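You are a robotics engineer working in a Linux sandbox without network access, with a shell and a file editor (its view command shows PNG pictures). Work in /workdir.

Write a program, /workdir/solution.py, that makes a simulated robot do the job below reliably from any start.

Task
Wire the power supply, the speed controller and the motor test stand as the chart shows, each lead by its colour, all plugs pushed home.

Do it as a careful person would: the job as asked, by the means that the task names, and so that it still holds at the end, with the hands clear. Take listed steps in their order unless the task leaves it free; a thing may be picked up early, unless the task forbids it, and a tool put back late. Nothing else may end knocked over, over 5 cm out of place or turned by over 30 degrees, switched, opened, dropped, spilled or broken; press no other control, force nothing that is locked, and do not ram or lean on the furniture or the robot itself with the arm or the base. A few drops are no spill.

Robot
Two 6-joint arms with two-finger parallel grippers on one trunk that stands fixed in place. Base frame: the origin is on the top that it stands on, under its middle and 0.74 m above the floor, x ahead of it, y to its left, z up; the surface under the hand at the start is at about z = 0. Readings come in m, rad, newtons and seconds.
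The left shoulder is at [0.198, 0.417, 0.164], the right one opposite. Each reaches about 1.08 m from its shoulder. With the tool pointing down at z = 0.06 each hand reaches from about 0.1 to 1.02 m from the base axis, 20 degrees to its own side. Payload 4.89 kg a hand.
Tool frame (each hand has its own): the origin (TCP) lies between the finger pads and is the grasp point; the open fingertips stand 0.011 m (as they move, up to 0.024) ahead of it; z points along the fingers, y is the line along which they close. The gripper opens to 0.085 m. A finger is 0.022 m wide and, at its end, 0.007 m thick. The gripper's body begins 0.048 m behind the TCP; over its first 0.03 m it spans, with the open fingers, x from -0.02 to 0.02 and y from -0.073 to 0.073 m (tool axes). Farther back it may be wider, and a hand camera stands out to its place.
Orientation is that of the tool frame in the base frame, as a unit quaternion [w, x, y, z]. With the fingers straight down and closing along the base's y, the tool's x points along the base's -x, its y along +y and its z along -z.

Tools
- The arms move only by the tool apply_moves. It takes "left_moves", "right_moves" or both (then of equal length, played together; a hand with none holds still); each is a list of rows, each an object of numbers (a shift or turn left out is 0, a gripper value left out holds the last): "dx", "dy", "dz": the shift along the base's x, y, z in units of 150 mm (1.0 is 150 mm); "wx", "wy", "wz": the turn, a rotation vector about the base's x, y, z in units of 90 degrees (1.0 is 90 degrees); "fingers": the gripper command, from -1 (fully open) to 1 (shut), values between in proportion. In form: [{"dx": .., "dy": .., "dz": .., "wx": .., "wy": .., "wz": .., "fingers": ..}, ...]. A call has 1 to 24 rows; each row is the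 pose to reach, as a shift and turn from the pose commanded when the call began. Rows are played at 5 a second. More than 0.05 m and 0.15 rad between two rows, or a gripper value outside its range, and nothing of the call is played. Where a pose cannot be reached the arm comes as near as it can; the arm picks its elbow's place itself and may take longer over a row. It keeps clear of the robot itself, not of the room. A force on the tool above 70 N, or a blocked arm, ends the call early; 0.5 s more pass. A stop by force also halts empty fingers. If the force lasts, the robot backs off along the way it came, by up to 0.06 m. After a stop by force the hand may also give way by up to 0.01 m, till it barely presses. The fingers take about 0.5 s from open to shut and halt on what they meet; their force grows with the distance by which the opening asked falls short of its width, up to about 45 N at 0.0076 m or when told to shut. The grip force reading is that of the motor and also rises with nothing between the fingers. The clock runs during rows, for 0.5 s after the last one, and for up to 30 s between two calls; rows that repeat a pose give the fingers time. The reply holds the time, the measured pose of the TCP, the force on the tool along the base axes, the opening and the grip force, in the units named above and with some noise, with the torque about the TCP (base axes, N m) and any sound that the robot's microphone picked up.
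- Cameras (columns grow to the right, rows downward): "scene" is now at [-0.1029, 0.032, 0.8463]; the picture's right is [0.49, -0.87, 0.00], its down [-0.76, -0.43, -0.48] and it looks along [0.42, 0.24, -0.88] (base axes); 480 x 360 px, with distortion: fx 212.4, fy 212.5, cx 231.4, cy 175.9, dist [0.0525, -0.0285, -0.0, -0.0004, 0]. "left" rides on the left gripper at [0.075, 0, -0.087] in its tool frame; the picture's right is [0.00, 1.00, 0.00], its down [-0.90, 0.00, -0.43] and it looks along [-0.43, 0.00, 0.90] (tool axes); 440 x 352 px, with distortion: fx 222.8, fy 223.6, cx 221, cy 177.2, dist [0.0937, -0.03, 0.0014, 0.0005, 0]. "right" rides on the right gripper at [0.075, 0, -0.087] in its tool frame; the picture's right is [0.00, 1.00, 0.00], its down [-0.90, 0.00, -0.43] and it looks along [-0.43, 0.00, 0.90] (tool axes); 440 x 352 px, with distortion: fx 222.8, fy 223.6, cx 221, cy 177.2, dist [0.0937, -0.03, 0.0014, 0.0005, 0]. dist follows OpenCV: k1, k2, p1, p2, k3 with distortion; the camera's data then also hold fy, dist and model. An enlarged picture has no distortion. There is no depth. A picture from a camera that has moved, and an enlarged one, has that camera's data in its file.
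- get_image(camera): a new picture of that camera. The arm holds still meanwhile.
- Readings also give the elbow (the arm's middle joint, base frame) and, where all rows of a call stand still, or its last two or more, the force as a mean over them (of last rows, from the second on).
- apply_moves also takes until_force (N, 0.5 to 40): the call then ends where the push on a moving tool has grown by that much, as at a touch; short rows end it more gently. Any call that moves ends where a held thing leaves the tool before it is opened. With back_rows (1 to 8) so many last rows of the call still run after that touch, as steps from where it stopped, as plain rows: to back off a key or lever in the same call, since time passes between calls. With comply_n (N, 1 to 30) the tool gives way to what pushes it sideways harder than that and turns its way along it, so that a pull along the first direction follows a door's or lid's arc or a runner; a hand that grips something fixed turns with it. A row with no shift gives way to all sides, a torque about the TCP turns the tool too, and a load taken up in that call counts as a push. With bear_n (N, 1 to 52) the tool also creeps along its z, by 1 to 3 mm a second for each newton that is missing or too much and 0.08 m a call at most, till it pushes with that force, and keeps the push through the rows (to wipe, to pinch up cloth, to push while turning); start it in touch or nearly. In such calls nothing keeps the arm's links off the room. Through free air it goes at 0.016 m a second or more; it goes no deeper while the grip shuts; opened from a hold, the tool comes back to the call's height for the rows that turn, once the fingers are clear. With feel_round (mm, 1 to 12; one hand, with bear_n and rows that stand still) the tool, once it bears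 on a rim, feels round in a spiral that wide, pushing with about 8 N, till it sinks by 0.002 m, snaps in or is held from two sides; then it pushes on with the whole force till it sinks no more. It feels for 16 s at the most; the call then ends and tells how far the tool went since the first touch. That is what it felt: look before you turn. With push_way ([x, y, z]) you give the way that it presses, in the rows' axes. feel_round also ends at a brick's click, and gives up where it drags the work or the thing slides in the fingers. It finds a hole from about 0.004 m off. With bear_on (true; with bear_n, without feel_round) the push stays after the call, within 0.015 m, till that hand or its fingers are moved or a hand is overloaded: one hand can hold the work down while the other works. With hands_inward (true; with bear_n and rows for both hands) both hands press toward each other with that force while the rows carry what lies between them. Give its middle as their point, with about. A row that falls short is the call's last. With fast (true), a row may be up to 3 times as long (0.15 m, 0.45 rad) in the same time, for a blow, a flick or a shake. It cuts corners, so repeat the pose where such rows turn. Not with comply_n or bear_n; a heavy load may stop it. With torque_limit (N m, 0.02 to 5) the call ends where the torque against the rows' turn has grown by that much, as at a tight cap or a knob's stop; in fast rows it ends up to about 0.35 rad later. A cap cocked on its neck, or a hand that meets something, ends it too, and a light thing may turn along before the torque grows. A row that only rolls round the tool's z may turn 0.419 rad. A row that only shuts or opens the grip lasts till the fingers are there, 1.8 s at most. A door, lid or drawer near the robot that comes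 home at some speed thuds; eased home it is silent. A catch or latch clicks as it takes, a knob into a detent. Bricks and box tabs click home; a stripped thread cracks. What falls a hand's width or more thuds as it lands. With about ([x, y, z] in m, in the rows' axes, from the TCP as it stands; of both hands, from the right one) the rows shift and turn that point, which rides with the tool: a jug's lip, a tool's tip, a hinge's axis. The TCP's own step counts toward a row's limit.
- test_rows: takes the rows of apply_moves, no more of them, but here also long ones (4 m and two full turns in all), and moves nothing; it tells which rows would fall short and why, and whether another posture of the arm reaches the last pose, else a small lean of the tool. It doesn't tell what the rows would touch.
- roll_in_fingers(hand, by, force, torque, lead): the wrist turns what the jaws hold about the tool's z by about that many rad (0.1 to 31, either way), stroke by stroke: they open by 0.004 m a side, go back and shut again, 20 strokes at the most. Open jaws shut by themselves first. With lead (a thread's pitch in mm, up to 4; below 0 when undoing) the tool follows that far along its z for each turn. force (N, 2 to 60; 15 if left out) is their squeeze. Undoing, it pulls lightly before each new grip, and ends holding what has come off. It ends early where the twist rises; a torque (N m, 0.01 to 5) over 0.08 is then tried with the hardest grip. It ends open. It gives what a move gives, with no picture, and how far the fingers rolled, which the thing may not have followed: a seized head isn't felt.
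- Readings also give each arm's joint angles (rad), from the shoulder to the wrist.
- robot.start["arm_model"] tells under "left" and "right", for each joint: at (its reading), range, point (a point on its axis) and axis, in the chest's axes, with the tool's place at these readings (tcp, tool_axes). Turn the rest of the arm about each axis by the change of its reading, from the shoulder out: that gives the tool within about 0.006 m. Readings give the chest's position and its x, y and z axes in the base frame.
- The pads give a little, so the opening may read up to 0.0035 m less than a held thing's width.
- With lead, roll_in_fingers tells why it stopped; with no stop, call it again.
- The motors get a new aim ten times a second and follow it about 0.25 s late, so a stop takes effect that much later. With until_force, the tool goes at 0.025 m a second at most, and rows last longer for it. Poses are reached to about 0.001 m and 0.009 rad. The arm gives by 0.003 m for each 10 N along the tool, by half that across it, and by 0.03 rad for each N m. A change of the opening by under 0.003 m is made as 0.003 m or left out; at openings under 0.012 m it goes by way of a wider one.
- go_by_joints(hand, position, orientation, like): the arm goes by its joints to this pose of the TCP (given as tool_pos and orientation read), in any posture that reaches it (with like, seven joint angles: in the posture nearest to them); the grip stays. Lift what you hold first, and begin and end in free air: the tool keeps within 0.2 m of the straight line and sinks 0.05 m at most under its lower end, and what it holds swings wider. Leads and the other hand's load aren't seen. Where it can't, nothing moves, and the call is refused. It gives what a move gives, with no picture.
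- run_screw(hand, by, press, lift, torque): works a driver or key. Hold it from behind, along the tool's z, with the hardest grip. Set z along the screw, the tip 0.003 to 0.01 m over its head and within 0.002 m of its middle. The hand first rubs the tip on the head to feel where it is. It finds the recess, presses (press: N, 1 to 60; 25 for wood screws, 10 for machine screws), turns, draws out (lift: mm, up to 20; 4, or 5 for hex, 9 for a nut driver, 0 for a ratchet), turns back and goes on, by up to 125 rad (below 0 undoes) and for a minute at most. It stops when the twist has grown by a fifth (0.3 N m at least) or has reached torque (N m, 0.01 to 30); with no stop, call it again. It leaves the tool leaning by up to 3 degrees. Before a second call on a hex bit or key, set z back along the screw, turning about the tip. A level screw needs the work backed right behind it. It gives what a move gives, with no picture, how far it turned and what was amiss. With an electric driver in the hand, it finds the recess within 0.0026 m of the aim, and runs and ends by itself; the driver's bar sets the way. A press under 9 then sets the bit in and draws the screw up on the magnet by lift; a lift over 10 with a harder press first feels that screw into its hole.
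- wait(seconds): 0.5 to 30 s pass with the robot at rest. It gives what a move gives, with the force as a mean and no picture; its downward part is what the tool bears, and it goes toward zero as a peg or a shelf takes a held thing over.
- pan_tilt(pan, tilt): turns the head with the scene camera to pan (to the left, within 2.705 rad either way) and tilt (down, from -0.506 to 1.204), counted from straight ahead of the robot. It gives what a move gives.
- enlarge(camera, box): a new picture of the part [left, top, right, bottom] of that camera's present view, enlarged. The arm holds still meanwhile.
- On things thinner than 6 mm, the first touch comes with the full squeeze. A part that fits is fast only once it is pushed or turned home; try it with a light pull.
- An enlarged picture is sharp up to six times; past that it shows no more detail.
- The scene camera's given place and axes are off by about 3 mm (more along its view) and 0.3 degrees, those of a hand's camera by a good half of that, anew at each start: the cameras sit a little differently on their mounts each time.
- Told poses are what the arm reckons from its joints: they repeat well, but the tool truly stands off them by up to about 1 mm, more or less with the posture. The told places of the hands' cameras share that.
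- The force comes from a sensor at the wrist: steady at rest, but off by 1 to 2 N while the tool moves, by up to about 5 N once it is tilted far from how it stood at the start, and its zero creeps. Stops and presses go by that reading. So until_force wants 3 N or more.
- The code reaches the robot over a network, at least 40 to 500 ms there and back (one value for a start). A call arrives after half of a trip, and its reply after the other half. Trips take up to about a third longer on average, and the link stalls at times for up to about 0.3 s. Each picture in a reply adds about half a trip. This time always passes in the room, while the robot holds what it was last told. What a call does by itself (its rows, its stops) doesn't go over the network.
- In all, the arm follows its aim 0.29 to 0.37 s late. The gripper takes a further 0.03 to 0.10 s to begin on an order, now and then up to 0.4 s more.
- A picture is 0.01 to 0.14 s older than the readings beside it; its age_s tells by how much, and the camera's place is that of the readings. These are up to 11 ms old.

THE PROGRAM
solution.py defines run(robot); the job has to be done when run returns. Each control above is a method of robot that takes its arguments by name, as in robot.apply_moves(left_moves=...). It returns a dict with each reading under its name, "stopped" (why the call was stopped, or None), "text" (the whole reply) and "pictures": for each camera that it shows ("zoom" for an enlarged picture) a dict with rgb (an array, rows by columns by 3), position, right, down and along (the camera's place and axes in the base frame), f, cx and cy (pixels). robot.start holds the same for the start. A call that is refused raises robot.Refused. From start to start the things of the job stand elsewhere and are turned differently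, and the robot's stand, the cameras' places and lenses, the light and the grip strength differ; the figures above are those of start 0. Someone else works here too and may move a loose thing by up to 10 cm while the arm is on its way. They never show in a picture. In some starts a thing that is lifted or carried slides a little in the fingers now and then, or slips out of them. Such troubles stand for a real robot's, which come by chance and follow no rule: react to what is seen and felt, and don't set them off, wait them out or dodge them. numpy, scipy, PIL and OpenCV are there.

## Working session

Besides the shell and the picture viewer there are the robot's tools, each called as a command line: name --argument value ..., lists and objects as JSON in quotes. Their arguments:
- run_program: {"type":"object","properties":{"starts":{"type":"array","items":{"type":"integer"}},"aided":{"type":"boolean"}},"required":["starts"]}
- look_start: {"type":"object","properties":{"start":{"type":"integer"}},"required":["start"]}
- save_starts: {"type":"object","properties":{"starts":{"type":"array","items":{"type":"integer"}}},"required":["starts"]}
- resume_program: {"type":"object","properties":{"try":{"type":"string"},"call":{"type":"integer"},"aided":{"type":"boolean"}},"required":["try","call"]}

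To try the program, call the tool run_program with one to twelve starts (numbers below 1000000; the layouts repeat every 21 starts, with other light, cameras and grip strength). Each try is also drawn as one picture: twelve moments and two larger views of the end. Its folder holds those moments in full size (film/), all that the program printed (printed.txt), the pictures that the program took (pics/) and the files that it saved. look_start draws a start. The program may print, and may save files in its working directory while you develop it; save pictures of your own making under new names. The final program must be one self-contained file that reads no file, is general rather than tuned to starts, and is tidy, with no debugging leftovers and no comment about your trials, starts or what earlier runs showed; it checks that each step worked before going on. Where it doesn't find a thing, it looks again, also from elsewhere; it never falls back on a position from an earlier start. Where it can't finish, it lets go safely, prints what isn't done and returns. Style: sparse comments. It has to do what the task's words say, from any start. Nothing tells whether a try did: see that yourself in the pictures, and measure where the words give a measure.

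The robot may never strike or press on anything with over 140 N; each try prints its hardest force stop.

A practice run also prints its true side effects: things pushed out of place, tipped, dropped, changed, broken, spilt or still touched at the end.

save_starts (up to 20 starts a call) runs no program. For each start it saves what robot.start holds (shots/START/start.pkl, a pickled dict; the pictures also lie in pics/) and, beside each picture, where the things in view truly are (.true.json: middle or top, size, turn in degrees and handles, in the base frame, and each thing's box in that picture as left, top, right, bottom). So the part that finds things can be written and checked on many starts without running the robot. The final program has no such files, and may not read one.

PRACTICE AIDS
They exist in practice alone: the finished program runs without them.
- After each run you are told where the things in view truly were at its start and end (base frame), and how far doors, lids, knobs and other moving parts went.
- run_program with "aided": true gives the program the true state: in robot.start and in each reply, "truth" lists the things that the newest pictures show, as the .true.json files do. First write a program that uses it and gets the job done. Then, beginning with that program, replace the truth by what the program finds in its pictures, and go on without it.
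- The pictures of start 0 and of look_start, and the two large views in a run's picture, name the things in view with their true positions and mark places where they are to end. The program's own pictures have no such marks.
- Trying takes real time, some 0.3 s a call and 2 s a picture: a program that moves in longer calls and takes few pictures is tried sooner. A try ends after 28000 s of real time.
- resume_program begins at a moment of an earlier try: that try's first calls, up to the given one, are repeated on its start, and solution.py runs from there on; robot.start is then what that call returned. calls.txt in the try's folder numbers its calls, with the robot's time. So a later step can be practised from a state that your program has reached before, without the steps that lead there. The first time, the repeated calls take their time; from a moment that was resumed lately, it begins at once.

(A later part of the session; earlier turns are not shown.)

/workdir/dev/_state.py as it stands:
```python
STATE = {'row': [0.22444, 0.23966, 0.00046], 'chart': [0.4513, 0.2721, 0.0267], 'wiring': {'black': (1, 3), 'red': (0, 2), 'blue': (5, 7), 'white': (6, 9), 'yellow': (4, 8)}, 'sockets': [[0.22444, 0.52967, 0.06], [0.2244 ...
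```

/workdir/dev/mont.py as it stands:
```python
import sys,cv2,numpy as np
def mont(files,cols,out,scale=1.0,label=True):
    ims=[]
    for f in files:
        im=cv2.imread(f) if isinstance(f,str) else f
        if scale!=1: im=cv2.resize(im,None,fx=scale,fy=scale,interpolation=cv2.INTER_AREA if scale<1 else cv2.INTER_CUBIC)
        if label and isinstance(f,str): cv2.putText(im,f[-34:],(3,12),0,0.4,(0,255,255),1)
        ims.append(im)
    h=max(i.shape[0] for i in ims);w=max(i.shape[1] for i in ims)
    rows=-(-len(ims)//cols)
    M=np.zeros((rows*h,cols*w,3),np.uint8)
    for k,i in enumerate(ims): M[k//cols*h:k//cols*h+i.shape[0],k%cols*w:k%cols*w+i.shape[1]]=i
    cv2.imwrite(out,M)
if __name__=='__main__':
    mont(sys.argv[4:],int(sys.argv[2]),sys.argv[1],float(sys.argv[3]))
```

```bash
cd /workdir/dev; cat parts/b_view.py; cat hook.py; cat build.py patch.py
```

```text
# ---------------------------------------------------------------- seeing

class View:
    """A hand camera's picture in log colour, with what the fingers cover marked as hidden."""

    def __init__(self, picture, opening=.085):
        self.eye = np.array(picture['position'], float)
        self.axes = np.array([picture[k] for k in ('right', 'down', 'along')], float)
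        self.focal = np.array([picture['f'], picture.get('fy') or picture['f']])
        self.centre = np.array([picture['cx'], picture['cy']])
        self.lens = picture['dist'][:2] if picture.get('dist') is not None else (0, 0)
        red, green, blue = np.log(np.asarray(picture['rgb'], np.float32) + 4).transpose(2, 0, 1)
        self.colour = np.dstack([(red + green + blue) / 3, red - green, green - blue])
        down, across = ((grid(*map(np.arange, red.shape)) - self.centre[::-1]) / self.focal[::-1]).transpose(2, 0, 1)
        between = (np.abs(across) < 4 * opening - .05) & (down < .55)
        self.seen = np.float32((down < .12) | between)

    def pixel(self, points):
        local = (points - self.eye) @ self.axes.T
        flat = local[..., :2] / np.maximum(local[..., 2:], 1e-3)
        r2 = np.minimum((flat ** 2).sum(-1, keepdims=True), 2)
        return flat * (1 + self.lens[0] * r2 + self.lens[1] * r2 ** 2) * self.focal + self.centre

    def sample(self, image, points):
        return lookup(image, self.pixel(points))

    def hide(self, corners):
        pixels = np.clip(self.pixel(np.asarray(corners)), -1e4, 1e4)
        cv2.fillConvexPoly(self.seen, cv2.convexHull(np.int32(pixels.round())), 0)


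def lookup(image, pixels):
    """Interpolated image values at (column, row) positions; 0 outside."""
    flat = np.float32(pixels).reshape(-1, 2)
    padded = np.resize(flat, (len(flat) // 1024 + 1, 1024, 2))
    values = cv2.remap(np.float32(image), padded, None, cv2.INTER_LINEAR)
    return values.reshape((-1,) + image.shape[2:])[:len(flat)].reshape(pixels.shape[:-1] + image.shape[2:])


def best_frame(score, start, spans, steps, rounds=3):
    """Coarse-to-fine search for the frame with the highest score."""
    spans, steps = np.array(spans, float), np.array(steps, float)
    for _ in range(rounds):
        frames = start + grid(*[np.arange(-(s // d), s // d + 1) * d for s, d in zip(spans + 1e-9, steps)])
        frames = frames.reshape(-1, len(spans))
        scores = np.concatenate([score(part) for part in np.array_split(frames, len(frames) // 2000 + 1)])
        start, spans, steps = frames[scores.argmax()], np.minimum(spans, steps * 4 / 3), steps / 3
    return start, scores.max()


def find_mount(view, tool, axes):
    """How far the camera sits from where the view puts it, in the tool frame, by the open pads' outline."""
    edges = (((.011, .0435, .011), (.011, .0485, .011), (0, 0, 1)),
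             ((.011, .0495, .009), (.011, .0495, .001), (0, 1, 0)),
             ((.009, .0425, .011), (-.009, .0425, .011), (0, -1, 0)),
             ((-.011, .0425, .008), (-.011, .0425, -.022), (0, -1, 0)))
    outline = np.concatenate([np.linspace([*a, *n], [*b, *n], 8) * [1, s, 1, 1, s, 1]
                              for a, b, n in edges for s in (-1, 1)])
    light = cv2.GaussianBlur(np.exp(view.colour[..., 0]), (0, 0), .6)

    def score(offsets):
        inside, outside = (view.sample(light, tool + (outline[:, :3] + s * outline[:, 3:] - offsets[:, None]) @ axes.T)
                           for s in (-.0005, .0005))
        return np.sqrt(np.maximum(outside - inside, 0)).mean(1)

    return best_frame(score, np.zeros(3), (.007,) * 3, (.001,) * 3)[0] - .0004


def find_blocks(view, blocks, lift, start, spans):
    """Fits a green and an orange rectangle (a0, a1, b0, b1) that `lift` sets into space."""
    shade = view.colour - np.median(view.colour[view.seen > 0], 0)
    masks = [cv2.blur(m * view.seen, (3, 3)) for m in (
        ramp(shade[..., 1], -.08, -.2) * ramp(shade[..., 2], -.35, -.2),
        ramp(shade[..., 1], .15, .35) * ramp(shade[..., 2], -.1, 0))]
    shapes = []
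    for a0, a1, b0, b1 in blocks:
        def frame(out):
            spots = grid(np.linspace(a0 - out, a1 + out, 7), np.linspace(b0 - out, b1 + out, 7))
            return lift(np.concatenate([spots[0], spots[-1], spots[1:-1, 0], spots[1:-1, -1]]))
        shapes.append((np.concatenate([frame(-.002), frame(-.01)]), np.concatenate([frame(.002), frame(.01)])))

    def score(frames):
        return sum(view.sample(mask, place(frames, inner)).mean(-1) - .7 * view.sample(mask, place(frames, outer)).mean(-1)
                   for mask, (inner, outer) in zip(masks, shapes)) / 2

    return best_frame(score, np.array(start), spans, (.012, .012, .08))


def find_row(view, y):
    frame, score = find_blocks(view, ((-.025, .045, -.125, .125), (-.025, .045, -.35, -.2)),
                               lambda s: np.c_[s, np.full(len(s), .035)], (.24, y, 0), (.1, .4, .16))
    return frame if score > .35 else None


def find_chart(view):
    frame, score = find_blocks(view, ((-.0665, .078, .174, .2525), (-.197, -.111, .174, .2525)),
                               on_chart, (.49, view.eye[1], 0), (.14, .3, .4))
    return frame if score > .3 else None


def read_chart(view, chart):
    """The two sockets of each colour, from the terminal dots; None unless all ten are clear."""
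    patch = grid([-.002, 0, .002], [-.002, 0, .002]).reshape(-1, 2)
    dots = place(chart, on_chart(CHART_DOTS[:, None] + patch))
    paper = place(chart, on_chart(grid(np.linspace(-.15, .15, 30), [.095, .165]).reshape(-1, 2)))
    if view.sample(view.seen, dots).min() < 1:
        return None
    shades = np.median(view.sample(view.colour, dots), 1) - np.median(view.sample(view.colour, paper), 0)
    misfit = np.linalg.norm((shades[:, None] - list(INKS.values())) * [.6, 1, 1], axis=-1)
    inks = linear_sum_assignment(np.repeat(misfit, 2, 1))[1] // 2
    if (inks != misfit.argmin(1)).any():
        return None
    return {colour: tuple(np.flatnonzero(inks == k)) for k, colour in enumerate(INKS)}


def find_rings(view, sockets):
    """Shifts a unit's sockets onto the round edges of their rings; None if they don't show."""
    rays = toward(np.linspace(0, 2 * np.pi, 24, endpoint=False))
    image = cv2.GaussianBlur(view.colour * np.float32([1, 1.5, 1.5]), (0, 0), .6)

    def score(shifts):
        middles = (sockets + np.pad(shifts, ((0, 0), (0, 1)))[:, None])[:, :, None]
        step = view.sample(image, middles + .0072 * rays) - view.sample(image, middles + .0088 * rays)
        strength = np.linalg.norm(step.mean(2), axis=-1)
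        evenness = strength / (np.linalg.norm(step, axis=-1).mean(2) + .03)
        return (np.sqrt(strength) * evenness).mean(1)

    if view.sample(view.seen, sockets[:, None] + .022 * rays).min() < 1:
        return None
    shift, best = best_frame(score, np.zeros(2), (.014, .014), (.001, .001))
    return sockets + [*shift, 0] if best > .17 else None


def find_ring(view, socket, across):
    """A socket's middle from a low view, which tells how high it is and how far across."""
    rays = toward(np.linspace(0, 2 * np.pi, 32, endpoint=False))
    image = cv2.GaussianBlur(view.colour, (0, 0), .8)

    def score(shifts):
        middles = (socket + shifts @ [across, UP])[:, None]
        total = 0
        for inner, outer, weight in ((.0074, .0086, .6), (.0017, .0027, .4)):
            step = view.sample(image, middles + inner * rays) - view.sample(image, middles + outer * rays)
            total += weight * np.sqrt(np.minimum(np.linalg.norm(step, axis=-1), .5)).mean(1)
        return total

    shift, best = best_frame(score, np.zeros(2), (.008, .007), (.0004, .0002), 2)
    return socket + shift @ [across, UP], best


def find_held(view, tip, axes):
    """The tip and tilt of a held plug, fitted to its outline from where it should be.

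    The rows of `axes` run along the pin, across it and toward the camera's side.
    """
    both = (-1, 1)
    outline = np.array([(0, s, .0008, 1, 0, 0) for s in np.linspace(-.0005, .0005, 4)]
                       + [(-a, s * (.0009 + .42 * a), 0, .4, s * .92, 0) for a in np.linspace(.0004, .0023, 5) for s in both]
                       + [(-a, s * .002, 0, 0, s, 0) for a in np.linspace(.004, .012, 5) for s in both]
                       + [(-PIN, s * .0056 * np.sin(a), .0056 * np.cos(a), 1, 0, 0)
                          for a in np.linspace(.1, 1, 5) for s in both])
    image = cv2.GaussianBlur(view.colour, (0, 0), 1)

    def posed(frames, points):
        tilt = Rotation.from_rotvec(np.pad(frames[:, 2:], ((0, 0), (1, 0)))).as_matrix()
        tilted = (points + [PIN, 0, 0]) @ tilt.transpose(0, 2, 1) - [PIN, 0, 0]
        return tip + (tilted + np.pad(frames[:, None, :2], ((0, 0), (0, 0), (0, 1)))) @ axes

    def score(frames):
        inside, outside = (view.sample(image, posed(frames, outline[:, :3] + s * .0003 * outline[:, 3:])) for s in both)
        return np.sqrt(np.minimum(np.linalg.norm(inside - outside, axis=-1), .8)).mean(1)

    frame, best = best_frame(score, np.zeros(4), (.012, .004, .4, .12), (.0004, .0004, .08, .06))
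    return posed(frame[None], np.zeros((1, 3)))[0, 0], frame, best


def plug_stands(view, socket):
    """Whether a barrel stands over a socket, by its contrast with the housing on both sides."""
    across = toward(np.arctan2(*(view.eye - socket)[1::-1]) + np.pi / 2)
    spots = socket + grid(np.linspace(.018, .026, 5), [-.0085, -.0045, .0045, .0085]) @ [UP, across]
    shades = view.sample(view.colour, spots)
    return np.median(np.linalg.norm(shades[:, 1:3] - shades[:, ::3], axis=-1).mean(1)) > .12


def lead_masks(shade):
    """How far each pixel has each lead's colour, from its log colour against the beige bench."""
    light, warm, sunny = np.moveaxis(shade, -1, 0)
    blue = ramp(sunny, -.3, -.55) * ramp(warm, -.15, -.3)
    plain = ramp(warm, .2, .1) * (1 - cv2.dilate(blue, np.ones((5, 5))))
    return {'red': ramp(warm, .3, .6) * ramp(sunny, .7, .4),
            'yellow': ramp(sunny, .4, .8) * ramp(warm, .7, .45),
            'blue': blue,
            'black': plain * ramp(sunny + warm / 2 + .08 * light, -.02, -.11) * ramp(light, -.35, -.6),
            'white': plain * ramp(sunny + warm / 2, -.03, -.11) * ramp(light, -.4, -.15)}


class Bench:
    """A view spread out flat at the height of a lying plug, and the leads that it shows."""

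    def __init__(self, view, low, high, cell):
        self.low, self.cell = np.array(low[:2], float), cell
        self.points = grid(np.arange(low[0], high[0], cell), np.arange(low[1], high[1], cell), [RADIUS])[:, :, 0]
        self.eye = view.eye
        self.seen = np.float32(view.sample(view.seen, self.points) > .99)
        colour = view.sample(view.colour, self.points)
        usual = np.median(colour[self.seen > 0], 0) if self.seen.any() else np.zeros(3)
        shade = np.float32(colour - usual) * self.seen[..., None]
        small = cv2.resize(shade, None, fx=cell / .003, fy=cell / .003, interpolation=cv2.INTER_AREA)
        ground = cv2.medianBlur(np.uint8(np.clip(small * 128 + 128, 0, 255)), 21) / np.float32(128) - 1
        shade -= cv2.resize(ground, shade.shape[1::-1]) * self.seen[..., None]
        self.shade = cv2.GaussianBlur(shade, (0, 0), .8)
        self.masks = lead_masks(self.shade)

    def at(self, image, points):
        return lookup(image, ((points[..., :2] - self.low) / self.cell)[..., ::-1])

    def cord(self, colour):
        """Points, 2 mm apart, that lie on the lead of this colour."""
        every = round(.002 / self.cell)
        return self.points[::every, ::every][self.masks[colour][::every, ::every] > .6]

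    def plugs(self, colour):
        mask = self.masks[colour]
        brass = ramp(self.shade[..., 2], .12, .32) * ramp(self.shade[..., 1], .5, .35)

        near = cv2.dilate(mask, np.ones((int(.011 / self.cell),) * 2))
        body = np.linspace(-BARREL + .001, -.001, 9)
        pin = strip(np.linspace(.002, PIN - .004, 5), [-.0008, .0008])
        parts = ((mask, strip(body, [-.0048, -.003, 0, .003, .0048]), 1),
                 (mask, strip(body, [-.009, -.0072, .0072, .009]), -.6),
                 (mask, strip([.001, .003, .006], [-.005, -.0035, .0035, .005]), -.5),
                 (mask, strip(-BARREL - np.array([.002, .005, .008]), [-.0025, .0025]), .25),
                 (near, strip([-BARREL - .022, -BARREL - .028], [0]), .15),
                 (near, strip([PIN + .009, PIN + .013], [0]), -.3),
                 (brass, pin, .4))

        def score(frames):
            return sum(weight * self.at(image, place(frames, spots)).mean(-1) for image, spots, weight in parts)

        size = int(.009 / self.cell) | 1
        thick = cv2.blur(mask, (size, size))
        turns = np.arange(0, 2 * np.pi, rad(10))
        found = []
        for _ in range(8):
            spot = np.unravel_index(thick.argmax(), thick.shape)
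            if thick[spot] < .55:
                break
            middle = self.points[spot]
            thick[np.linalg.norm(self.points - middle, axis=-1) < .015] = 0
            starts = np.concatenate([np.c_[(middle + d * toward(turns) + s * toward(turns + np.pi / 2))[:, :2], turns]
                                     for d in np.arange(.002, .03, .003) for s in (-.002, 0, .002)])
            scores = score(starts)
            facing = np.cos(starts[:, 2] - starts[scores.argmax(), 2]) > 0
            for way in (facing, ~facing):
                frame, fit = best_frame(score, starts[way][scores[way].argmax()],
                                        (.003, .003, .12), (.001, .001, .04), 2)
                whole = self.at(self.seen, place(frame, strip([-BARREL - .005, .006], [0]))).min() > .9
                if whole and fit > 1.05 and self.at(brass, place(frame, pin)).mean() > .3:
                    front, ahead = np.r_[frame[:2], RADIUS], toward(frame[2])
                    overhang = .004 * ((front - self.eye) @ ahead) / self.eye[2]
                    found.append(Plug(colour, front - overhang * ahead, frame[2], fit))
        return distinct(found)


def strip(along, across):
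    return grid(along, across, [RADIUS]).reshape(-1, 3)


def middle_of(plug):
    return plug.front - BARREL / 2 * toward(plug.bearing)


def distinct(plugs):
    kept = []
    for plug in sorted(plugs, key=lambda p: -p.score):
        if all(np.linalg.norm(middle_of(plug) - middle_of(other)) > .028 for other in kept):
            kept.append(plug)
    return kept



# ======== dev hooks
import time, sys, pickle, traceback
np.set_printoptions(precision=4, suppress=True, linewidth=200)
LOG = open('log.txt', 'w')
def log(*a):
    print(*a, file=LOG, flush=True)
def brief(r):
    h = JOB.hand; p = h.pose
    extra = [l for l in r['text'].split('\n') if not l.startswith(('left_', 'right_', 'chest', 'clock', 'head', 'left joints', 'right joints', 'truth'))]
    return 't%.1f p%s %.0f/%.0f j6 %.2f F%s T%s w%.4f g%.0f %s %s' % (r['clock'], p[:3], np.degrees(p[3]), np.degrees(p[4]), r['left_joint angles'][6], np.round(r['left_wrist_force'], 1), np.round(r['left_wrist_torque'], 2), r['left_gripper_width'], r['left_grasp_force'], r['stopped'] or '', ' '.join(extra)[:200])
NC = [0]
_call = Hand.call
def call(self, name, **kw):
    t = time.time(); r = _call(self, name, **kw); NC[0] += 1
    f = sys._getframe(1); names = []
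    while f and len(names) < 2:
        if isinstance(f.f_locals.get('self'), Job) or f.f_code.co_name == 'run': names.append(f.f_code.co_name)
        f = f.f_back
    log('%3d %s %s %.0fs' % (NC[0], '<'.join(names), name if name != 'apply_moves' else 'mv%d' % len(kw.get('left_moves', [])), time.time() - t), brief(r) if name not in ('get_image', 'enlarge') else '')
    return r
Hand.call = call
_init = Job.__init__
def init(self, robot):
    global JOB
    st = robot.start
    if 'arm_model' not in st: st['arm_model'] = {'left': {'point': [[.06, .42, 0]]}}
    if 'left' not in (st.get('pictures') or {}): st['pictures'] = {'left': dict(rgb=np.zeros((352, 440, 3)), f=222.8, cx=221., cy=177., position=st['left_tool_pos'])}
    _init(self, robot); JOB = self
Job.__init__ = init
def scene(P=None, k=2.):
    pic = JOB.robot.start['pictures'].get('scene')
    if pic is None: pic = JOB.robot.get_image(camera='scene')['pictures']['scene']; NC[0] += 1
    if P is None: P = JOB.hand.pose[:3] * [1, 1, .5]
    q = np.array([pic[a] for a in ('right', 'down', 'along')]) @ (np.array(P) - pic['position'])
    u = np.clip(pic['f'] * q[0] / q[2] + pic['cx'], 240 / k, 480 - 240 / k); v = np.clip(pic['f'] * q[1] / q[2] + pic['cy'], 180 / k, 360 - 180 / k)
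    JOB.robot.enlarge(camera='scene', box=[int(u - 240 / k), int(v - 180 / k), int(u + 240 / k), int(v + 180 / k)]); NC[0] += 1
    log('%3d scene' % NC[0])
def save(tag=''):
    j = JOB
    log('STATE%s' % tag, NC[0], repr(dict(row=j.room.row.round(5).tolist(), chart=j.room.chart.round(4).tolist(), wiring={c: tuple(map(int, e)) for c, e in j.wiring.items()}, sockets=j.sockets.round(5).tolist(), seated={int(k): p.round(5).tolist() for k, p in j.seated.items()}, camera=j.hand.camera.round(5).tolist(), colour=j.colour, opening=float(j.hand.opening))))
def restore(j, d):
    j.room.row = np.array(d['row']); j.room.chart = np.array(d['chart']); j.wiring = d['wiring']; j.sockets = np.array(d['sockets']); j.seated = {k: np.array(p[:5]) for k, p in d['seated'].items()}; j.hand.camera = np.array(d['camera']); j.colour = d['colour']; j.hand.opening = d['opening']; j.update_room()
def watch(eye=(.5, -.22, .42), at=(.28, .4, .05)):
    r = JOB.hand.reply; q = r['right_orientation']; R0 = Rotation.from_quat([*q[1:], q[0]]).as_matrix(); d = np.subtract(at, eye)
    pose = pose_with(CAMERA, np.array(eye), np.arctan2(d[1], d[0]), np.arctan2(np.hypot(*d[:2]), -d[2]) + rad(12))
    turn = Rotation.from_matrix(tool_axes(pose) @ R0.T).as_rotvec() / (np.pi / 2); sh = (pose[:3] - r['right_tool_pos']) / .15
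    JOB.hand.call('apply_moves', right_moves=[dict(zip(('dx', 'dy', 'dz', 'wx', 'wy', 'wz'), map(float, np.r_[sh, turn] * k / 20))) for k in range(1, 21)])
def side(P=None, k=2.5):
    r = JOB.hand.reply; q = r['right_orientation']; R0 = Rotation.from_quat([*q[1:], q[0]]).as_matrix()
    if P is None: P = JOB.hand.pose[:3] * [1, 1, .6]
    l = CAMERA_AXES @ (R0.T @ (np.array(P) - r['right_tool_pos']) - CAMERA)
    u = np.clip(222.8 * l[0] / l[2] + 221, 220 / k, 440 - 220 / k); v = np.clip(222.8 * l[1] / l[2] + 177, 176 / k, 352 - 176 / k)
    r = JOB.robot.enlarge(camera='right', box=[int(u - 220 / k), int(v - 176 / k), int(u + 220 / k), int(v + 176 / k)]); NC[0] += 1
    log('%3d side' % NC[0]); return r
def report(j, colour, grasp):
    for c, P in j.plugs.items():
        for p in P: log('     ', c, p.front[:2], round(np.degrees(p.bearing)), round(p.score, 2), [round(float(g.cost), 2) for g in [j.grasp(p, j.other_leads(c))] if g])
    log('CHOSE', colour, grasp and (round(float(grasp.cost), 2), grasp.plug.front[:2], round(np.degrees(grasp.pose[3] - grasp.plug.bearing) % 360)))
def truth(cam='left'):
    r = JOB.robot.get_image(camera=cam); NC[0] += 1; T = r.get('truth') or []
    if isinstance(T, dict): T = T.get('things', T.get(cam, []))
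    log('%3d truth' % NC[0], [(t.get('centre'), t.get('yaw'), t.get('tilt')) for t in T if JOB.colour + ' banana' in str(t)])
def feasible(pose):
    h = JOB.hand; path = steps([h.pose, pose], .1, .5)
    turns = Rotation.from_matrix(tool_axes(path) @ h.axes.T).as_rotvec() / (np.pi / 2); sh = (path[:, :3] - h.pose[:3]) / .15
    NC[0] += 1
    return JOB.robot.test_rows(left_moves=[dict(zip(('dx', 'dy', 'dz', 'wx', 'wy', 'wz'), map(float, [*a, *b]))) for a, b in zip(sh, turns)])['text']
def leads(j):
    j.look_from(j.sockets[1:3].mean(0) + [.1, 0, .33], 25, .3)
    r = j.hand.call('get_image', camera='left'); T = r.get('truth') or []
    if isinstance(T, dict): T = T.get('things', T.get('left', []))
    for t in T:
        if 'lead' in str(t.get('name')) or 'plug' in str(t.get('name')): log('LEAD', t['name'], t['centre'], t.get('corners') if 'lead' in t['name'] else '')
_withdraw = Job.withdraw
def withdraw(self):
    _withdraw(self)
    if self.sockets is not None and self.robot.start.get('truth'):
        leads(self)
Job.withdraw = withdraw
import sys,glob,pickle
src=''.join(open(f).read() for f in sorted(glob.glob('/workdir/dev/parts/*.py')))
for f in sys.argv[1:]:src+=open('/workdir/dev/'+f).read()
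compile(src,'s','exec');open('/workdir/solution.py','w').write(src.rstrip()+'\n');print(len(src.split('\n')),'lines')
def sub(name, *pairs):
    f='/workdir/dev/'+name; s=open(f).read()
    for a,b in zip(pairs[::2],pairs[1::2]):
        assert s.count(a)==1,(s.count(a),a)
        s=s.replace(a,b)
    open(f,'w').write(s)
def method(name, meth, text):
    import re
    f='/workdir/dev/'+name; s=open(f).read()
    m=re.search(r'^( *)def %s\(.*?(?=^\1def |^\1@|^\1# ----|^class |^def |^# -----|\Z)'%meth,s,re.S|re.M); assert m,meth
    old=m.group(0); tail=old[len(old.rstrip('\n')):]
    s=s.replace(old,(text.strip('\n')+tail) if text.strip() else '')
    open(f,'w').write(s)
```

```bash
cd /workdir; ls -d runs/033*; ls runs/033_start78 | head -30; L(){ awk -v a=$2 -v b=$3 '{if($1+0>0&&$0!~/^ {6}/) f=($1>=a&&$1<=b)} f' runs/$1/log.txt | grep -v "^STATE" | cut -c1-230; }; L 033_start78 205 290; cat dev/pic.py dev/seats.py dev/mkx.py dev/x9.py
```

```text
runs/033_start67
runs/033_start68
runs/033_start70
runs/033_start73
runs/033_start74
runs/033_start75
runs/033_start77
runs/033_start78
runs/033_start79
runs/033_start80
runs/033_start81
runs/033_start82
calls.txt
film
film.png
log.txt
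pics
printed.txt
solution.py
205 first_end<wire_next mv16 17s t666.2 p[0.2443 0.3936 0.0947] 360/-45 j6 2.91 F[ 0.1 -0.2  3.1] T[ 0.09 -0.37 -0.06] w0.0120 g30  
206 sight<seat enlarge 3s 
      held [0.2 0.2 0.  0.8] 0.82 ring [0.  0.9 1.4] 0.71
207 enter<seat mv4 12s t669.8 p[0.2437 0.3947 0.085 ] 360/-45 j6 2.92 F[ 0.  -0.5  3.4] T[ 0.13 -0.41 -0.07] w0.0120 g30  
208 enter<seat mv5 9s t671.9 p[0.2438 0.395  0.0807] 360/-45 j6 2.92 F[-0.2 -0.7  3.1] T[ 0.14 -0.38 -0.08] w0.0120 g30  
      tip [-0.3 -0.  -1.2] depth 0.0
209 enter<seat mv5 10s t674.1 p[0.2442 0.3952 0.077 ] 360/-45 j6 2.92 F[-0.5 -1.1  8.6] T[ 0.24 -0.26 -0.17] w0.0120 g30  
      tip [-0.1  0.2 -4.8] depth 0.0
210 push<seat mv5 10s t676.4 p[0.2444 0.3953 0.071 ] 360/-46 j6 2.92 F[-1.1 -0.7 16.1] T[ 0.15 -0.13 -0.11] w0.0120 g30  
211 push<seat mv5 9s t678.5 p[0.245  0.3948 0.0693] 360/-46 j6 2.93 F[-0.6 -0.5 26.1] T[ 0.19  0.04 -0.1 ] w0.0120 g29  
212 push<seat mv5 10s t680.8 p[0.2447 0.395  0.0641] 360/-46 j6 2.93 F[-1.1  0.6 27.4] T[ 0.14  0.1  -0.07] w0.0120 g30  heard: snap
      tip [ -0.1   0.  -17.5] False
213 shove<seat mv2 9s t683.3 p[0.2447 0.395  0.0639] 360/-46 j6 2.93 F[-0.2 -0.6  3.4] T[ 0.15 -0.4  -0.09] w0.0175 g0  
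214 shove<seat mv3 7s t685.1 p[0.2436 0.3946 0.0729] 360/-45 j6 2.91 F[ 0.  -0.8  2.7] T[ 0.16 -0.34 -0.13] w0.0175 g0  
215 shove<seat mv10 11s t688.4 p[0.2339 0.3953 0.0896] 360/-20 j6 2.72 F[ 1.  -0.5  0.7] T[ 0.12  0.08 -0.06] w0.0175 g0  
216 shove<seat mv5 12s t691.2 p[0.2334 0.395  0.0895] 360/-20 j6 2.72 F[ 0.2 -0.6  0.9] T[ 0.08  0.01 -0.05] w0.0065 g32  
217 push<shove mv5 11s t693.5 p[0.2342 0.3952 0.0894] 360/-21 j6 2.72 F[-5.6 -2.5 30.4] T[ 0.07  0.45 -0.04] w0.0067 g32  
      shoved 3.3 True
218 leave<seat mv2 8s t695.7 p[0.2343 0.3952 0.0893] 360/-21 j6 2.72 F[ 0.8 -0.1  0.7] T[ 0.08  0.06 -0.04] w0.0240 g0  
219 leave<seat mv6 9s t700.8 p[0.2656 0.3954 0.1641] 360/-21 j6 2.77 F[ 0.5 -0.5  0.7] T[ 0.11  0.03 -0.05] w0.0240 g0  
220 take<second_end mv16 7s t705.2 p[0.3646 0.2742 0.1342] 278/46 j6 0.97 F[-0.4  1.1 -1.6] T[-0.23 -0.05 -0.01] w0.0848 g0  
221 look_close<take enlarge 1s 
      close [0.4155 0.2952 0.006 ] 6.0 1.62 off [0.0303 0.0735] (0.64, array([40., 45.]))
222 take<second_end mv20 9s t711.4 p[0.366  0.2706 0.2005] 155/45 j6 -0.18 F[ 0.4 -0.8  3.3] T[ 0.02 -0.32 -0.11] w0.0848 g0  
223 take<second_end mv19 8s t716.4 p[0.3653 0.2681 0.1353] 40/45 j6 -2.01 F[1.  1.2 0.2] T[-0.18  0.1  -0.02] w0.0848 g0  
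224 look_close<take enlarge 1s 
      close [0.4148 0.2951 0.006 ] 6.0 1.73 off [-0.0007 -0.0001] (0.64, array([41., 45.]))
225 close_on<take mv3 3s t719.1 p[0.3874 0.2875 0.0592] 41/45 j6 -2.12 F[0.8 1.2 0.1] T[-0.16  0.06 -0.03] w0.0316 g0  
226 close_on<take mv5 4s t721.4 p[0.3878 0.2868 0.0252] 40/45 j6 -2.13 F[0.9 1.4 0.6] T[-0.2   0.1  -0.02] w0.0316 g0  
227 close_on<take mv5 7s t724.0 p[0.3878 0.2868 0.0253] 40/45 j6 -2.13 F[0.7 1.2 0.4] T[-0.15  0.08  0.01] w0.0124 g33  
228 second_end<wire_next mv3 9s t726.4 p[0.3877 0.2871 0.0556] 40/45 j6 -2.13 F[ 0.8  1.4 -0.5] T[-0.15  0.04 -0.06] w0.0124 g33  
229 second_end<wire_next mv21 39s t735.5 p[0.3579 0.3902 0.1717] 154/-4 j6 -0.87 F[ 1.2 -0.1 -0.8] T[0.04 0.16 0.  ] w0.0124 g32  
230 second_end<wire_next mv21 32s t742.4 p[0.3173 0.51   0.2152] 285/-30 j6 1.42 F[ 1.  -0.3  1.4] T[-0.07  0.05  0.06] w0.0124 g33  
231 second_end<wire_next mv21 68s t753.9 p[0.2441 0.5792 0.1194] 360/-45 j6 2.54 F[-0.1 -0.8  2.6] T[ 0.19 -0.33 -0.12] w0.0120 g33  
232 sight<seat enlarge 4s 
      held [3.2 0.6 1.  1.5] 0.89 ring [-0.   1.2  0.9] 0.71
233 enter<seat mv4 19s t757.5 p[0.2447 0.5812 0.1127] 360/-45 j6 2.54 F[-0.4 -0.7  2.9] T[ 0.14 -0.41 -0.1 ] w0.0120 g32  
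234 enter<seat mv5 14s t759.7 p[0.2447 0.5811 0.1079] 360/-45 j6 2.54 F[ 0.1 -0.9  3. ] T[ 0.16 -0.38 -0.11] w0.0120 g33  
      tip [ 0.4 -0.2 -1.5] depth 0.0
235 enter<seat mv5 14s t761.9 p[0.245  0.5815 0.1043] 360/-45 j6 2.54 F[-0.4 -1.1  6.4] T[ 0.17 -0.3  -0.12] w0.0120 g33  
      tip [ 0.5  0.2 -5. ] depth 0.0
236 push<seat mv5 17s t764.0 p[0.2449 0.5809 0.0973] 360/-46 j6 2.55 F[-1.  -1.9 15.7] T[ 0.17 -0.13 -0.08] w0.0120 g33  
237 push<seat mv5 18s t766.3 p[0.245  0.5809 0.0931] 360/-46 j6 2.55 F[-2.8 -3.4 25.6] T[ 0.1   0.09 -0.01] w0.0120 g33  heard: snap
238 push<seat mv5 18s t768.6 p[0.2452 0.5807 0.0928] 360/-46 j6 2.56 F[-4.2 -4.3 32.9] T[ 0.07  0.22 -0.01] w0.0120 g33  
      tip [ -0.3  -0.6 -16.2] True
239 leave<seat mv2 22s t771.3 p[0.2451 0.5806 0.0928] 360/-46 j6 2.56 F[-0.2 -1.4  3.6] T[ 0.16 -0.4  -0.11] w0.0236 g0  
240 leave<seat mv6 31s t775.8 p[0.2973 0.5809 0.1371] 360/-46 j6 2.62 F[-2.2 -1.9  2.3] T[ 0.12 -0.3  -0.09] w0.0236 g0 stopped in row 5 (left hand): the force on the tool changed by as much as was asked; the commanded pose now li
SNAG stopped in row 5 (left hand): the force on the tool changed by as much as was asked; the commanded pose now lies on the row's line, as far along as the tool got
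241 leave<seat mv8 20s t778.7 p[0.2458 0.5809 0.092 ] 360/-46 j6 2.55 F[ 0.4 -1.   3.1] T[ 0.19 -0.35 -0.11] w0.0236 g0  
242 leave<seat mv6 20s t781.6 p[0.2451 0.5804 0.1258] 360/-45 j6 2.55 F[ 0.  -1.7  0.6] T[ 0.17 -0.37 -0.15] w0.0236 g0 stopped in row 3 (left hand): the force on the tool changed by as much as was asked; the commanded pose now li
SNAG stopped in row 3 (left hand): the force on the tool changed by as much as was asked; the commanded pose now lies on the row's line, as far along as the tool got
243 leave<seat mv5 15s t783.9 p[0.2459 0.5816 0.0921] 360/-46 j6 2.56 F[-0.2 -0.8  3.1] T[ 0.16 -0.37 -0.11] w0.0236 g0  
244 leave<seat mv7 18s t787.2 p[0.2682 0.5808 0.1291] 360/-46 j6 2.59 F[ 0.2 -0.7  3.2] T[ 0.15 -0.37 -0.1 ] w0.0236 g0 stopped in row 4 (left hand): the force on the tool changed by as much as was asked; the commanded pose now li
SNAG stopped in row 4 (left hand): the force on the tool changed by as much as was asked; the commanded pose now lies on the row's line, as far along as the tool got
245 leave<seat mv6 14s t789.6 p[0.2454 0.5817 0.0921] 360/-47 j6 2.56 F[ 0.  -1.   3.3] T[ 0.17 -0.39 -0.13] w0.0236 g0  
246 leave<seat mv7 21s t792.4 p[0.2302 0.5816 0.1202] 360/-47 j6 2.53 F[ 0.6 -1.8 -0.7] T[ 0.1  -0.41 -0.09] w0.0236 g0 stopped in row 3 (left hand): the force on the tool changed by as much as was asked; the commanded pose now li
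SNAG stopped in row 3 (left hand): the force on the tool changed by as much as was asked; the commanded pose now lies on the row's line, as far along as the tool got
247 leave<seat mv5 17s t794.6 p[0.2465 0.5815 0.0924] 360/-47 j6 2.56 F[-0.4 -1.3  3.4] T[ 0.18 -0.39 -0.15] w0.0236 g0  
248 leave<seat mv7 19s t797.1 p[0.2451 0.5899 0.112 ] 360/-46 j6 2.54 F[-1.1 -4.2  0.7] T[ 0.17 -0.37 -0.09] w0.0232 g0 stopped in row 2 (left hand): the force on the tool changed by as much as was asked; the commanded pose now li
SNAG stopped in row 2 (left hand): the force on the tool changed by as much as was asked; the commanded pose now lies on the row's line, as far along as the tool got
249 leave<seat mv4 14s t799.2 p[0.2477 0.5829 0.0929] 360/-47 j6 2.57 F[-0.2 -0.6  3.6] T[ 0.13 -0.42 -0.08] w0.0236 g0  
250 leave<seat mv7 26s t802.4 p[0.2466 0.5633 0.13  ] 360/-47 j6 2.60 F[-0.2  0.1  3.8] T[ 0.17 -0.38 -0.11] w0.0240 g0 stopped in row 4 (left hand): the force on the tool changed by as much as was asked; the commanded pose now li
SNAG stopped in row 4 (left hand): the force on the tool changed by as much as was asked; the commanded pose now lies on the row's line, as far along as the tool got
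251 leave<seat mv6 28s t804.8 p[0.2474 0.5829 0.0922] 361/-47 j6 2.57 F[-0.3 -1.3  3.3] T[ 0.18 -0.38 -0.12] w0.0236 g0  
SETBACK the fingers are caught in a cord
252 leave<let_go mv2 14s t806.4 p[0.2474 0.5828 0.0923] 361/-47 j6 2.57 F[ 0.  -1.4  3.3] T[ 0.19 -0.35 -0.15] w0.0236 g0  
253 leave<let_go mv6 27s t809.3 p[0.2708 0.5813 0.1157] 361/-47 j6 2.60 F[-3.1 -4.8  1.7] T[ 0.14 -0.38 -0.11] w0.0228 g0 stopped in row 3 (left hand): the force on the tool changed by as much as was asked; the commanded pose now 
SNAG stopped in row 3 (left hand): the force on the tool changed by as much as was asked; the commanded pose now lies on the row's line, as far along as the tool got
254 leave<let_go mv5 16s t811.5 p[0.249  0.5846 0.0923] 360/-47 j6 2.57 F[ 0.  -1.1  3.4] T[ 0.2  -0.39 -0.14] w0.0236 g0  
255 leave<let_go mv6 23s t814.4 p[0.2475 0.5831 0.1249] 360/-47 j6 2.56 F[-0.7 -2.3 -0.1] T[ 0.13 -0.46 -0.09] w0.0236 g0 stopped in row 3 (left hand): the force on the tool changed by as much as was asked; the commanded pose now 
SNAG stopped in row 3 (left hand): the force on the tool changed by as much as was asked; the commanded pose now lies on the row's line, as far along as the tool got
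256 leave<let_go mv5 18s t816.8 p[0.2499 0.5855 0.093 ] 360/-47 j6 2.57 F[-0.1 -0.9  3.4] T[ 0.12 -0.39 -0.1 ] w0.0236 g0  
257 leave<let_go mv7 21s t819.7 p[0.2665 0.5834 0.1231] 360/-47 j6 2.60 F[-1.8 -3.8  1.2] T[ 0.12 -0.34 -0.08] w0.0232 g0 stopped in row 3 (left hand): the force on the tool changed by as much as was asked; the commanded pose now 
SNAG stopped in row 3 (left hand): the force on the tool changed by as much as was asked; the commanded pose now lies on the row's line, as far along as the tool got
258 leave<let_go mv5 16s t822.0 p[0.2508 0.5868 0.0935] 360/-47 j6 2.57 F[ 0.3 -0.8  3.4] T[ 0.15 -0.37 -0.09] w0.0236 g0  
259 leave<let_go mv7 21s t824.7 p[0.2351 0.5853 0.1202] 360/-47 j6 2.54 F[-0.8 -1.2  2.1] T[ 0.12 -0.46 -0.11] w0.0236 g0 stopped in row 3 (left hand): the force on the tool changed by as much as was asked; the commanded pose now 
SNAG stopped in row 3 (left hand): the force on the tool changed by as much as was asked; the commanded pose now lies on the row's line, as far along as the tool got
260 leave<let_go mv5 15s t826.9 p[0.251  0.5867 0.094 ] 361/-47 j6 2.57 F[-0.7 -1.   3.1] T[ 0.14 -0.41 -0.09] w0.0236 g0  
261 leave<let_go mv6 15s t829.1 p[0.2498 0.5926 0.1093] 361/-47 j6 2.56 F[-2.1 -5.1  1.1] T[ 0.15 -0.41 -0.1 ] w0.0228 g0 stopped in row 2 (left hand): the force on the tool changed by as much as was asked; the commanded pose now 
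SNAG stopped in row 2 (left hand): the force on the tool changed by as much as was asked; the commanded pose now lies on the row's line, as far along as the tool got
262 leave<let_go mv4 12s t831.1 p[0.2519 0.5883 0.0945] 361/-47 j6 2.57 F[-0.5 -1.2  3.4] T[ 0.15 -0.42 -0.09] w0.0236 g0  
263 leave<let_go mv7 22s t834.5 p[0.2501 0.5657 0.1326] 361/-47 j6 2.60 F[-0.3  0.3  1.9] T[ 0.11 -0.36 -0.12] w0.0240 g0 stopped in row 4 (left hand): the force on the tool changed by as much as was asked; the commanded pose now 
SNAG stopped in row 4 (left hand): the force on the tool changed by as much as was asked; the commanded pose now lies on the row's line, as far along as the tool got
264 leave<let_go mv6 16s t836.9 p[0.2515 0.5883 0.0949] 360/-47 j6 2.56 F[-0.4 -3.2  3.7] T[ 0.15 -0.37 -0.15] w0.0236 g0  
265 look_from<survey mv15 24s t840.1 p[0.2541 0.581  0.1103] 331/-37 j6 2.03 F[-9.  -8.2 -2.8] T[-0.08 -0.25  0.16] w0.0468 g0 stopped in row 6 (left hand): the force on the tool passed its limit at 76 N (the readings are from aft
SETBACK the arm was held up
266 look_from<survey mv23 23s t843.2 p[0.252  0.5767 0.1165] 311/-30 j6 1.56 F[-9.9 -7.4 -3.6] T[-0.15 -0.01  0.12] w0.0595 g0 stopped in row 5 (left hand): the force on the tool passed its limit at 79 N (the readings are from aft
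SETBACK the arm was held up
267 look_from<survey mv20 19s t846.1 p[0.2539 0.5783 0.1246] 291/-24 j6 1.03 F[-10.7  -5.9  -5.1] T[-0.11  0.22  0.1 ] w0.0665 g0 stopped in row 5 (left hand): the force on the tool passed its limit at 81 N (the readings are from 
SETBACK the arm was held up
268 look_from<survey mv17 18s t848.9 p[0.2551 0.5814 0.1305] 273/-17 j6 0.57 F[-10.5  -3.6  -5.7] T[-0.12  0.26  0.04] w0.0732 g0 stopped in row 5 (left hand): the force on the tool passed its limit at 84 N (the readings are from 
SETBACK the arm was held up
269 look_from<survey mv15 19s t851.7 p[0.26   0.5861 0.1393] 255/-10 j6 0.15 F[-12.9  -3.9  -7.9] T[-0.01  0.37 -0.07] w0.0740 g0 stopped in row 5 (left hand): the force on the tool passed its limit at 91 N (the readings are from 
SETBACK the arm was held up
270 look_from<survey mv12 20s t854.4 p[0.2629 0.5909 0.1468] 240/-5 j6 -0.14 F[-13.9  -3.2  -9.1] T[ 0.07  0.52 -0.18] w0.0751 g0 stopped in row 4 (left hand): the force on the tool passed its limit at 99 N (the readings are from 
SETBACK the arm was held up
271 look_from<survey mv10 21s t857.1 p[0.2675 0.5967 0.1568] 226/1 j6 -0.37 F[-15.2  -1.3 -10.3] T[ 0.17  0.6  -0.26] w0.0744 g0 stopped in row 4 (left hand): the force on the tool passed its limit at 101 N (the readings are from 
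SETBACK the arm was held up
272 look_from<survey mv8 19s t859.7 p[0.271  0.6031 0.1638] 214/5 j6 -0.52 F[-16.7  -0.5 -11.9] T[ 0.33  0.67 -0.44] w0.0740 g0 stopped in row 3 (left hand): the force on the tool passed its limit at 126 N (the readings are from a
SETBACK the arm was held up
273 look_from<survey mv8 17s t862.1 p[0.2746 0.6069 0.169 ] 205/9 j6 -0.64 F[-15.6  -0.9 -11.8] T[ 0.39  0.6  -0.5 ] w0.0748 g0 stopped in row 3 (left hand): the force on the tool passed its limit at 80 N (the readings are from af
SETBACK the arm was held up
274 look_from<survey mv7 17s t864.5 p[0.2781 0.6095 0.1726] 197/12 j6 -0.73 F[-13.5  -2.1 -11.7] T[ 0.46  0.58 -0.53] w0.0764 g0 stopped in row 3 (left hand): the force on the tool passed its limit at 79 N (the readings are from a
SETBACK the arm was held up
275 look_from<survey mv7 13s t867.0 p[0.2813 0.6116 0.1746] 191/14 j6 -0.80 F[-15.6  -1.9 -13.1] T[ 0.48  0.44 -0.59] w0.0768 g0 stopped in row 3 (left hand): the force on the tool passed its limit at 102 N (the readings are from 
SETBACK the arm was held up
276 look_from<survey mv7 11s t869.6 p[0.4105 0.6594 0.3102] 181/4 j6 -0.88 F[ 0.5 -0.1 -0.2] T[ 0.03  0.07 -0.02] w0.0852 g0  stops so far: 11, the hardest at 126 N
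277 survey<wire_next enlarge 2s 
278 look_from<survey mv11 8s t873.9 p[0.4062 0.3388 0.3069] 180/5 j6 -0.14 F[ 0.8  0.2 -0.1] T[-0.01  0.12 -0.02] w0.0852 g0  stops so far: 11, the hardest at 126 N
279 survey<wire_next enlarge 2s 
280 look_from<survey mv10 7s t878.1 p[0.4077 0.0191 0.3066] 180/5 j6 0.57 F[0.9 0.5 0.4] T[-0.06  0.13 -0.06] w0.0852 g0  stops so far: 11, the hardest at 126 N
281 survey<wire_next enlarge 2s 
      yellow [0.33   0.3034] 78 1.69 [0.36]
      yellow [ 0.3255 -0.06  ] 282 1.66 [0.93]
CHOSE yellow (0.36, array([0.33  , 0.3034]), 17)
282 take<wire_next mv15 10s t883.5 p[0.33   0.2441 0.1355] 96/45 j6 -0.72 F[0.4 0.  2.6] T[-0.24 -0.05  0.04] w0.0852 g0  stops so far: 11, the hardest at 126 N
283 look_close<take enlarge 2s 
      close [0.3296 0.3044 0.006 ] 78.0 1.79 off [-0.0003  0.001 ] (0.37, array([96., 45.]))
284 close_on<take mv3 4s t886.4 p[0.3269 0.276  0.0602] 96/45 j6 -0.79 F[0.4 0.1 2.9] T[-0.28 -0.02  0.05] w0.0264 g0  stops so far: 11, the hardest at 126 N
285 close_on<take mv5 4s t888.6 p[0.3259 0.2757 0.0248] 96/45 j6 -0.79 F[0.8 0.2 2.7] T[-0.28  0.03  0.07] w0.0264 g0  stops so far: 11, the hardest at 126 N
286 close_on<take mv5 8s t891.2 p[0.3258 0.2757 0.0249] 96/45 j6 -0.79 F[0.8 0.2 3.4] T[-0.35 -0.01  0.08] w0.0120 g33  stops so far: 11, the hardest at 126 N
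LANDING 0.88 A [0.3551 0.5246 0.006 ] 50.765009638270115 -45.0
287 first_end<wire_next mv13 76s t907.7 p[0.3648 0.276  0.3594] 96/45 j6 -0.83 F[0.8 0.4 2.1] T[-0.26  0.02  0.07] w0.0120 g33  stops so far: 11, the hardest at 126 N
288 first_end<wire_next mv21 29s t913.1 p[0.3874 0.4416 0.3598] 226/-1 j6 0.33 F[ 0.6 -0.3 -0.4] T[0.05 0.08 0.  ] w0.0120 g33  stops so far: 11, the hardest at 126 N
289 first_end<wire_next mv21 29s t918.6 p[0.408  0.5969 0.3535] 350/-45 j6 2.61 F[-0.5 -0.6  3.4] T[ 0.09 -0.47 -0.1 ] w0.0120 g33  stops so far: 11, the hardest at 126 N
290 first_end<wire_next mv16 25s t923.0 p[0.4041 0.3354 0.2328] 338/-45 j6 2.89 F[ 0.4 -0.4  2.8] T[ 0.01 -0.27 -0.05] w0.0120 g33  stops so far: 11, the hardest at 126 N
import glob,re,sys
from mont import mont
def pic(run,call):
    calls=[l.split() for l in open(f'/workdir/runs/{run}/calls.txt') if re.match(r'\d',l)]
    en=[int(c[0]) for c in calls if c[-1]=='enlarge']
    z=sorted(glob.glob(f'/workdir/runs/{run}/pics/*_zoom.png'),key=lambda f:int(f.split('/')[-1].split('_')[0]))
    return z[en.index(call)] if call>0 else z[call]
if __name__=='__main__':
    fs=[]
    for a in sys.argv[3:]:
        if '_' in a: run=a
        else: fs.append(pic(run,int(a)))
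    mont(fs,int(sys.argv[1]),'/workdir/dev/m1.png',float(sys.argv[2]))
import re,sys,glob,ast
import numpy as np
from pic import pic
from mont import mont
NAMES=('s+','s-','c+','c-','A','B','C','U','V','W')
def seats(run):
    L=open(f'/workdir/runs/{run}/log.txt').read().split('\n')
    S=None;out=[];cur=None
    for l in L:
        if l.startswith('STATE'):
            d=ast.literal_eval(l[l.index('{'):]);S=np.array(d['sockets'])
        m=re.match(r' *(\d+) (\S+) (\S+) ',l)
        if m and 'p[' in l:
            p=np.array(l[l.index('p[')+2:l.index(']',l.index('p['))].split(),float); who=m.group(2)
        if m and m.group(2).startswith('sight') and m.group(3)=='enlarge':
            k=int(np.abs(S[:,1]-p[1]).argmin())
            if cur is None or cur['done']:
                cur=dict(run=run,call=int(m.group(1)),k=k,who=who,done=False,ok=None,tries=0);out.append(cur)
            cur['tries']+=1
        if cur and not cur['done']:
            if 'SETBACK' in l: cur.update(done=True,ok=False,why=l[8:60])
            elif l.startswith('STATE'): cur.update(done=True,ok=True)
    return out
if __name__=='__main__':
    ks=[NAMES.index(a) for a in sys.argv[1].split(',')]
    fs=[]
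    for r in sorted(sum((glob.glob(f'/workdir/runs/{a}*') for a in sys.argv[2:]),[])):
        r=r.split('/')[-1]
        for s in [s for s in seats(r) if s['k'] in ks][:1]:
            print(r,s['call'],NAMES[s['k']],s['who'],s['ok'],s['tries']);fs.append(pic(r,s['call']))
    mont(fs,6,'/workdir/dev/m1.png',.7)
import sys,re
# usage: mkx.py run n xfile  -> builds with STATE = n-th state of that run
L=[l for l in open('/workdir/runs/%s/log.txt'%sys.argv[1]) if l.startswith('STATE')][int(sys.argv[2])]
open('/workdir/dev/_state.py','w').write('STATE = '+L[L.index('{'):]+'\n');print(L[:12])
import subprocess;subprocess.run(['python3','build.py','hook.py','_state.py',*sys.argv[3:]])
def run(robot):
    j=Job(robot);restore(j,STATE);j.cords={c:NOTHING for c in INKS}
    h=j.hand;h.opening=NARROW;h.whole=h.call('get_image',camera='left')['pictures']['left']
    watch(eye=(.42,.05,.25),at=(.24,.46,.1))
    P=(.245,.47,.13)
    p=h.pose
    for k in (.025,.05,.075,.1):
        h.follow([shifted(p,-k*h.axes[:,2])],step=.01,until_force=8.)
        side(P,3)
    h.call('get_image',camera='left')
```

```bash
cd /workdir/dev; python3 pic.py 3 1.1 033_start78 206 221 224 232 277 -3; L(){ awk -v a=$2 -v b=$3 '{if($1+0>0&&$0!~/^ {6}/) f=($1>=a&&$1<=b)} f' ../runs/$1/log.txt | grep -v "^STATE" | cut -c1-200; }; L 033_start78 190 205; cat ../runs/033_start78/printed.txt | cut -c1-250 | head -40; ls ../runs/033_start78/film
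```

```text
190 look_from<survey mv22 13s t610.6 p[0.4075 0.0196 0.3069] 180/5 j6 0.57 F[ 0.5 -0.1  0.2] T[ 0.04  0.08 -0.03] w0.0852 g0  
191 survey<wire_next enlarge 2s 
192 look_from<survey mv10 9s t614.7 p[0.4074 0.3383 0.3074] 180/5 j6 -0.14 F[ 0.6 -0.1  0.2] T[ 0.03  0.07 -0.04] w0.0852 g0  
193 survey<wire_next enlarge 3s 
194 look_from<survey mv11 9s t619.0 p[0.4071 0.6593 0.3065] 180/5 j6 -0.88 F[0.7 0.  0.1] T[0.01 0.07 0.02] w0.0852 g0  
195 survey<wire_next enlarge 2s 
      black [0.3293 0.7621] 86 1.55 [0.42]
      black [0.3028 0.3969] 265 1.5 [0.48]
      yellow [0.33   0.3047] 79 1.7 [0.33]
      yellow [ 0.3252 -0.0597] 282 1.66 [0.94]
CHOSE black (0.42, array([0.3293, 0.7621]), 6)
196 take<wire_next mv15 11s t624.6 p[0.3295 0.7022 0.1344] 92/45 j6 -2.55 F[0.9 0.5 2.9] T[-0.3   0.03  0.11] w0.0852 g0  
197 look_close<take enlarge 2s 
      close [0.3279 0.7642 0.006 ] 87.0 1.72 off [-0.0014  0.002 ] (0.42, array([93., 45.]))
198 close_on<take mv3 5s t627.2 p[0.3275 0.7346 0.0605] 93/45 j6 -2.61 F[0.9 0.1 3.4] T[-0.32  0.02  0.11] w0.0244 g0  
199 close_on<take mv5 9s t629.5 p[0.327  0.7353 0.0252] 93/45 j6 -2.62 F[0.8 0.2 2.9] T[-0.31  0.03  0.07] w0.0244 g0  
200 close_on<take mv5 16s t631.9 p[0.3269 0.7352 0.0253] 93/45 j6 -2.62 F[0.5 0.3 3.1] T[-0.34 -0.01  0.05] w0.0120 g30  
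LANDING 0.96 controller - [0.3852 0.2217 0.006 ] -42.1491526749626 0.0
201 first_end<wire_next mv13 82s t647.5 p[0.3646 0.7351 0.3592] 93/45 j6 -2.52 F[0.8 0.4 2. ] T[-0.24  0.02  0.1 ] w0.0120 g29  
202 first_end<wire_next mv19 20s t652.5 p[0.3948 0.3809 0.3641] 212/21 j6 0.20 F[0.5 0.  0.3] T[ 0.07  0.05 -0.03] w0.0120 g29  
203 first_end<wire_next mv18 21s t657.3 p[0.4212 0.0705 0.3684] 316/-0 j6 2.88 F[ 0.4  0.1 -0.3] T[-0.03  0.07  0.  ] w0.0120 g30  
204 first_end<wire_next mv16 19s t661.8 p[0.438  0.3571 0.249 ] 354/0 j6 2.84 F[ 0.7 -0.3 -0.3] T[0.04 0.1  0.01] w0.0120 g30  
205 first_end<wire_next mv16 17s t666.2 p[0.2443 0.3936 0.0947] 360/-45 j6 2.91 F[ 0.1 -0.2  3.1] T[ 0.09 -0.37 -0.06] w0.0120 g30  
Trying again: the fingers do not hold the blue lead alone
Trying again: the fingers are caught in a cord
Trying again: the arm was held up
Trying again: the arm was held up
Trying again: the arm was held up
Trying again: the arm was held up
Trying again: the arm was held up
Trying again: the arm was held up
Trying again: the arm was held up
Trying again: the arm was held up
Trying again: the arm was held up
Trying again: the arm was held up
Trying again: the arm was held up
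00_0s.png
01_41s.png
02_78s.png
03_121s.png
04_185s.png
05_236s.png
06_336s.png
07_423s.png
08_615s.png
09_846s.png
10_940s.png
11_1067s.png
```

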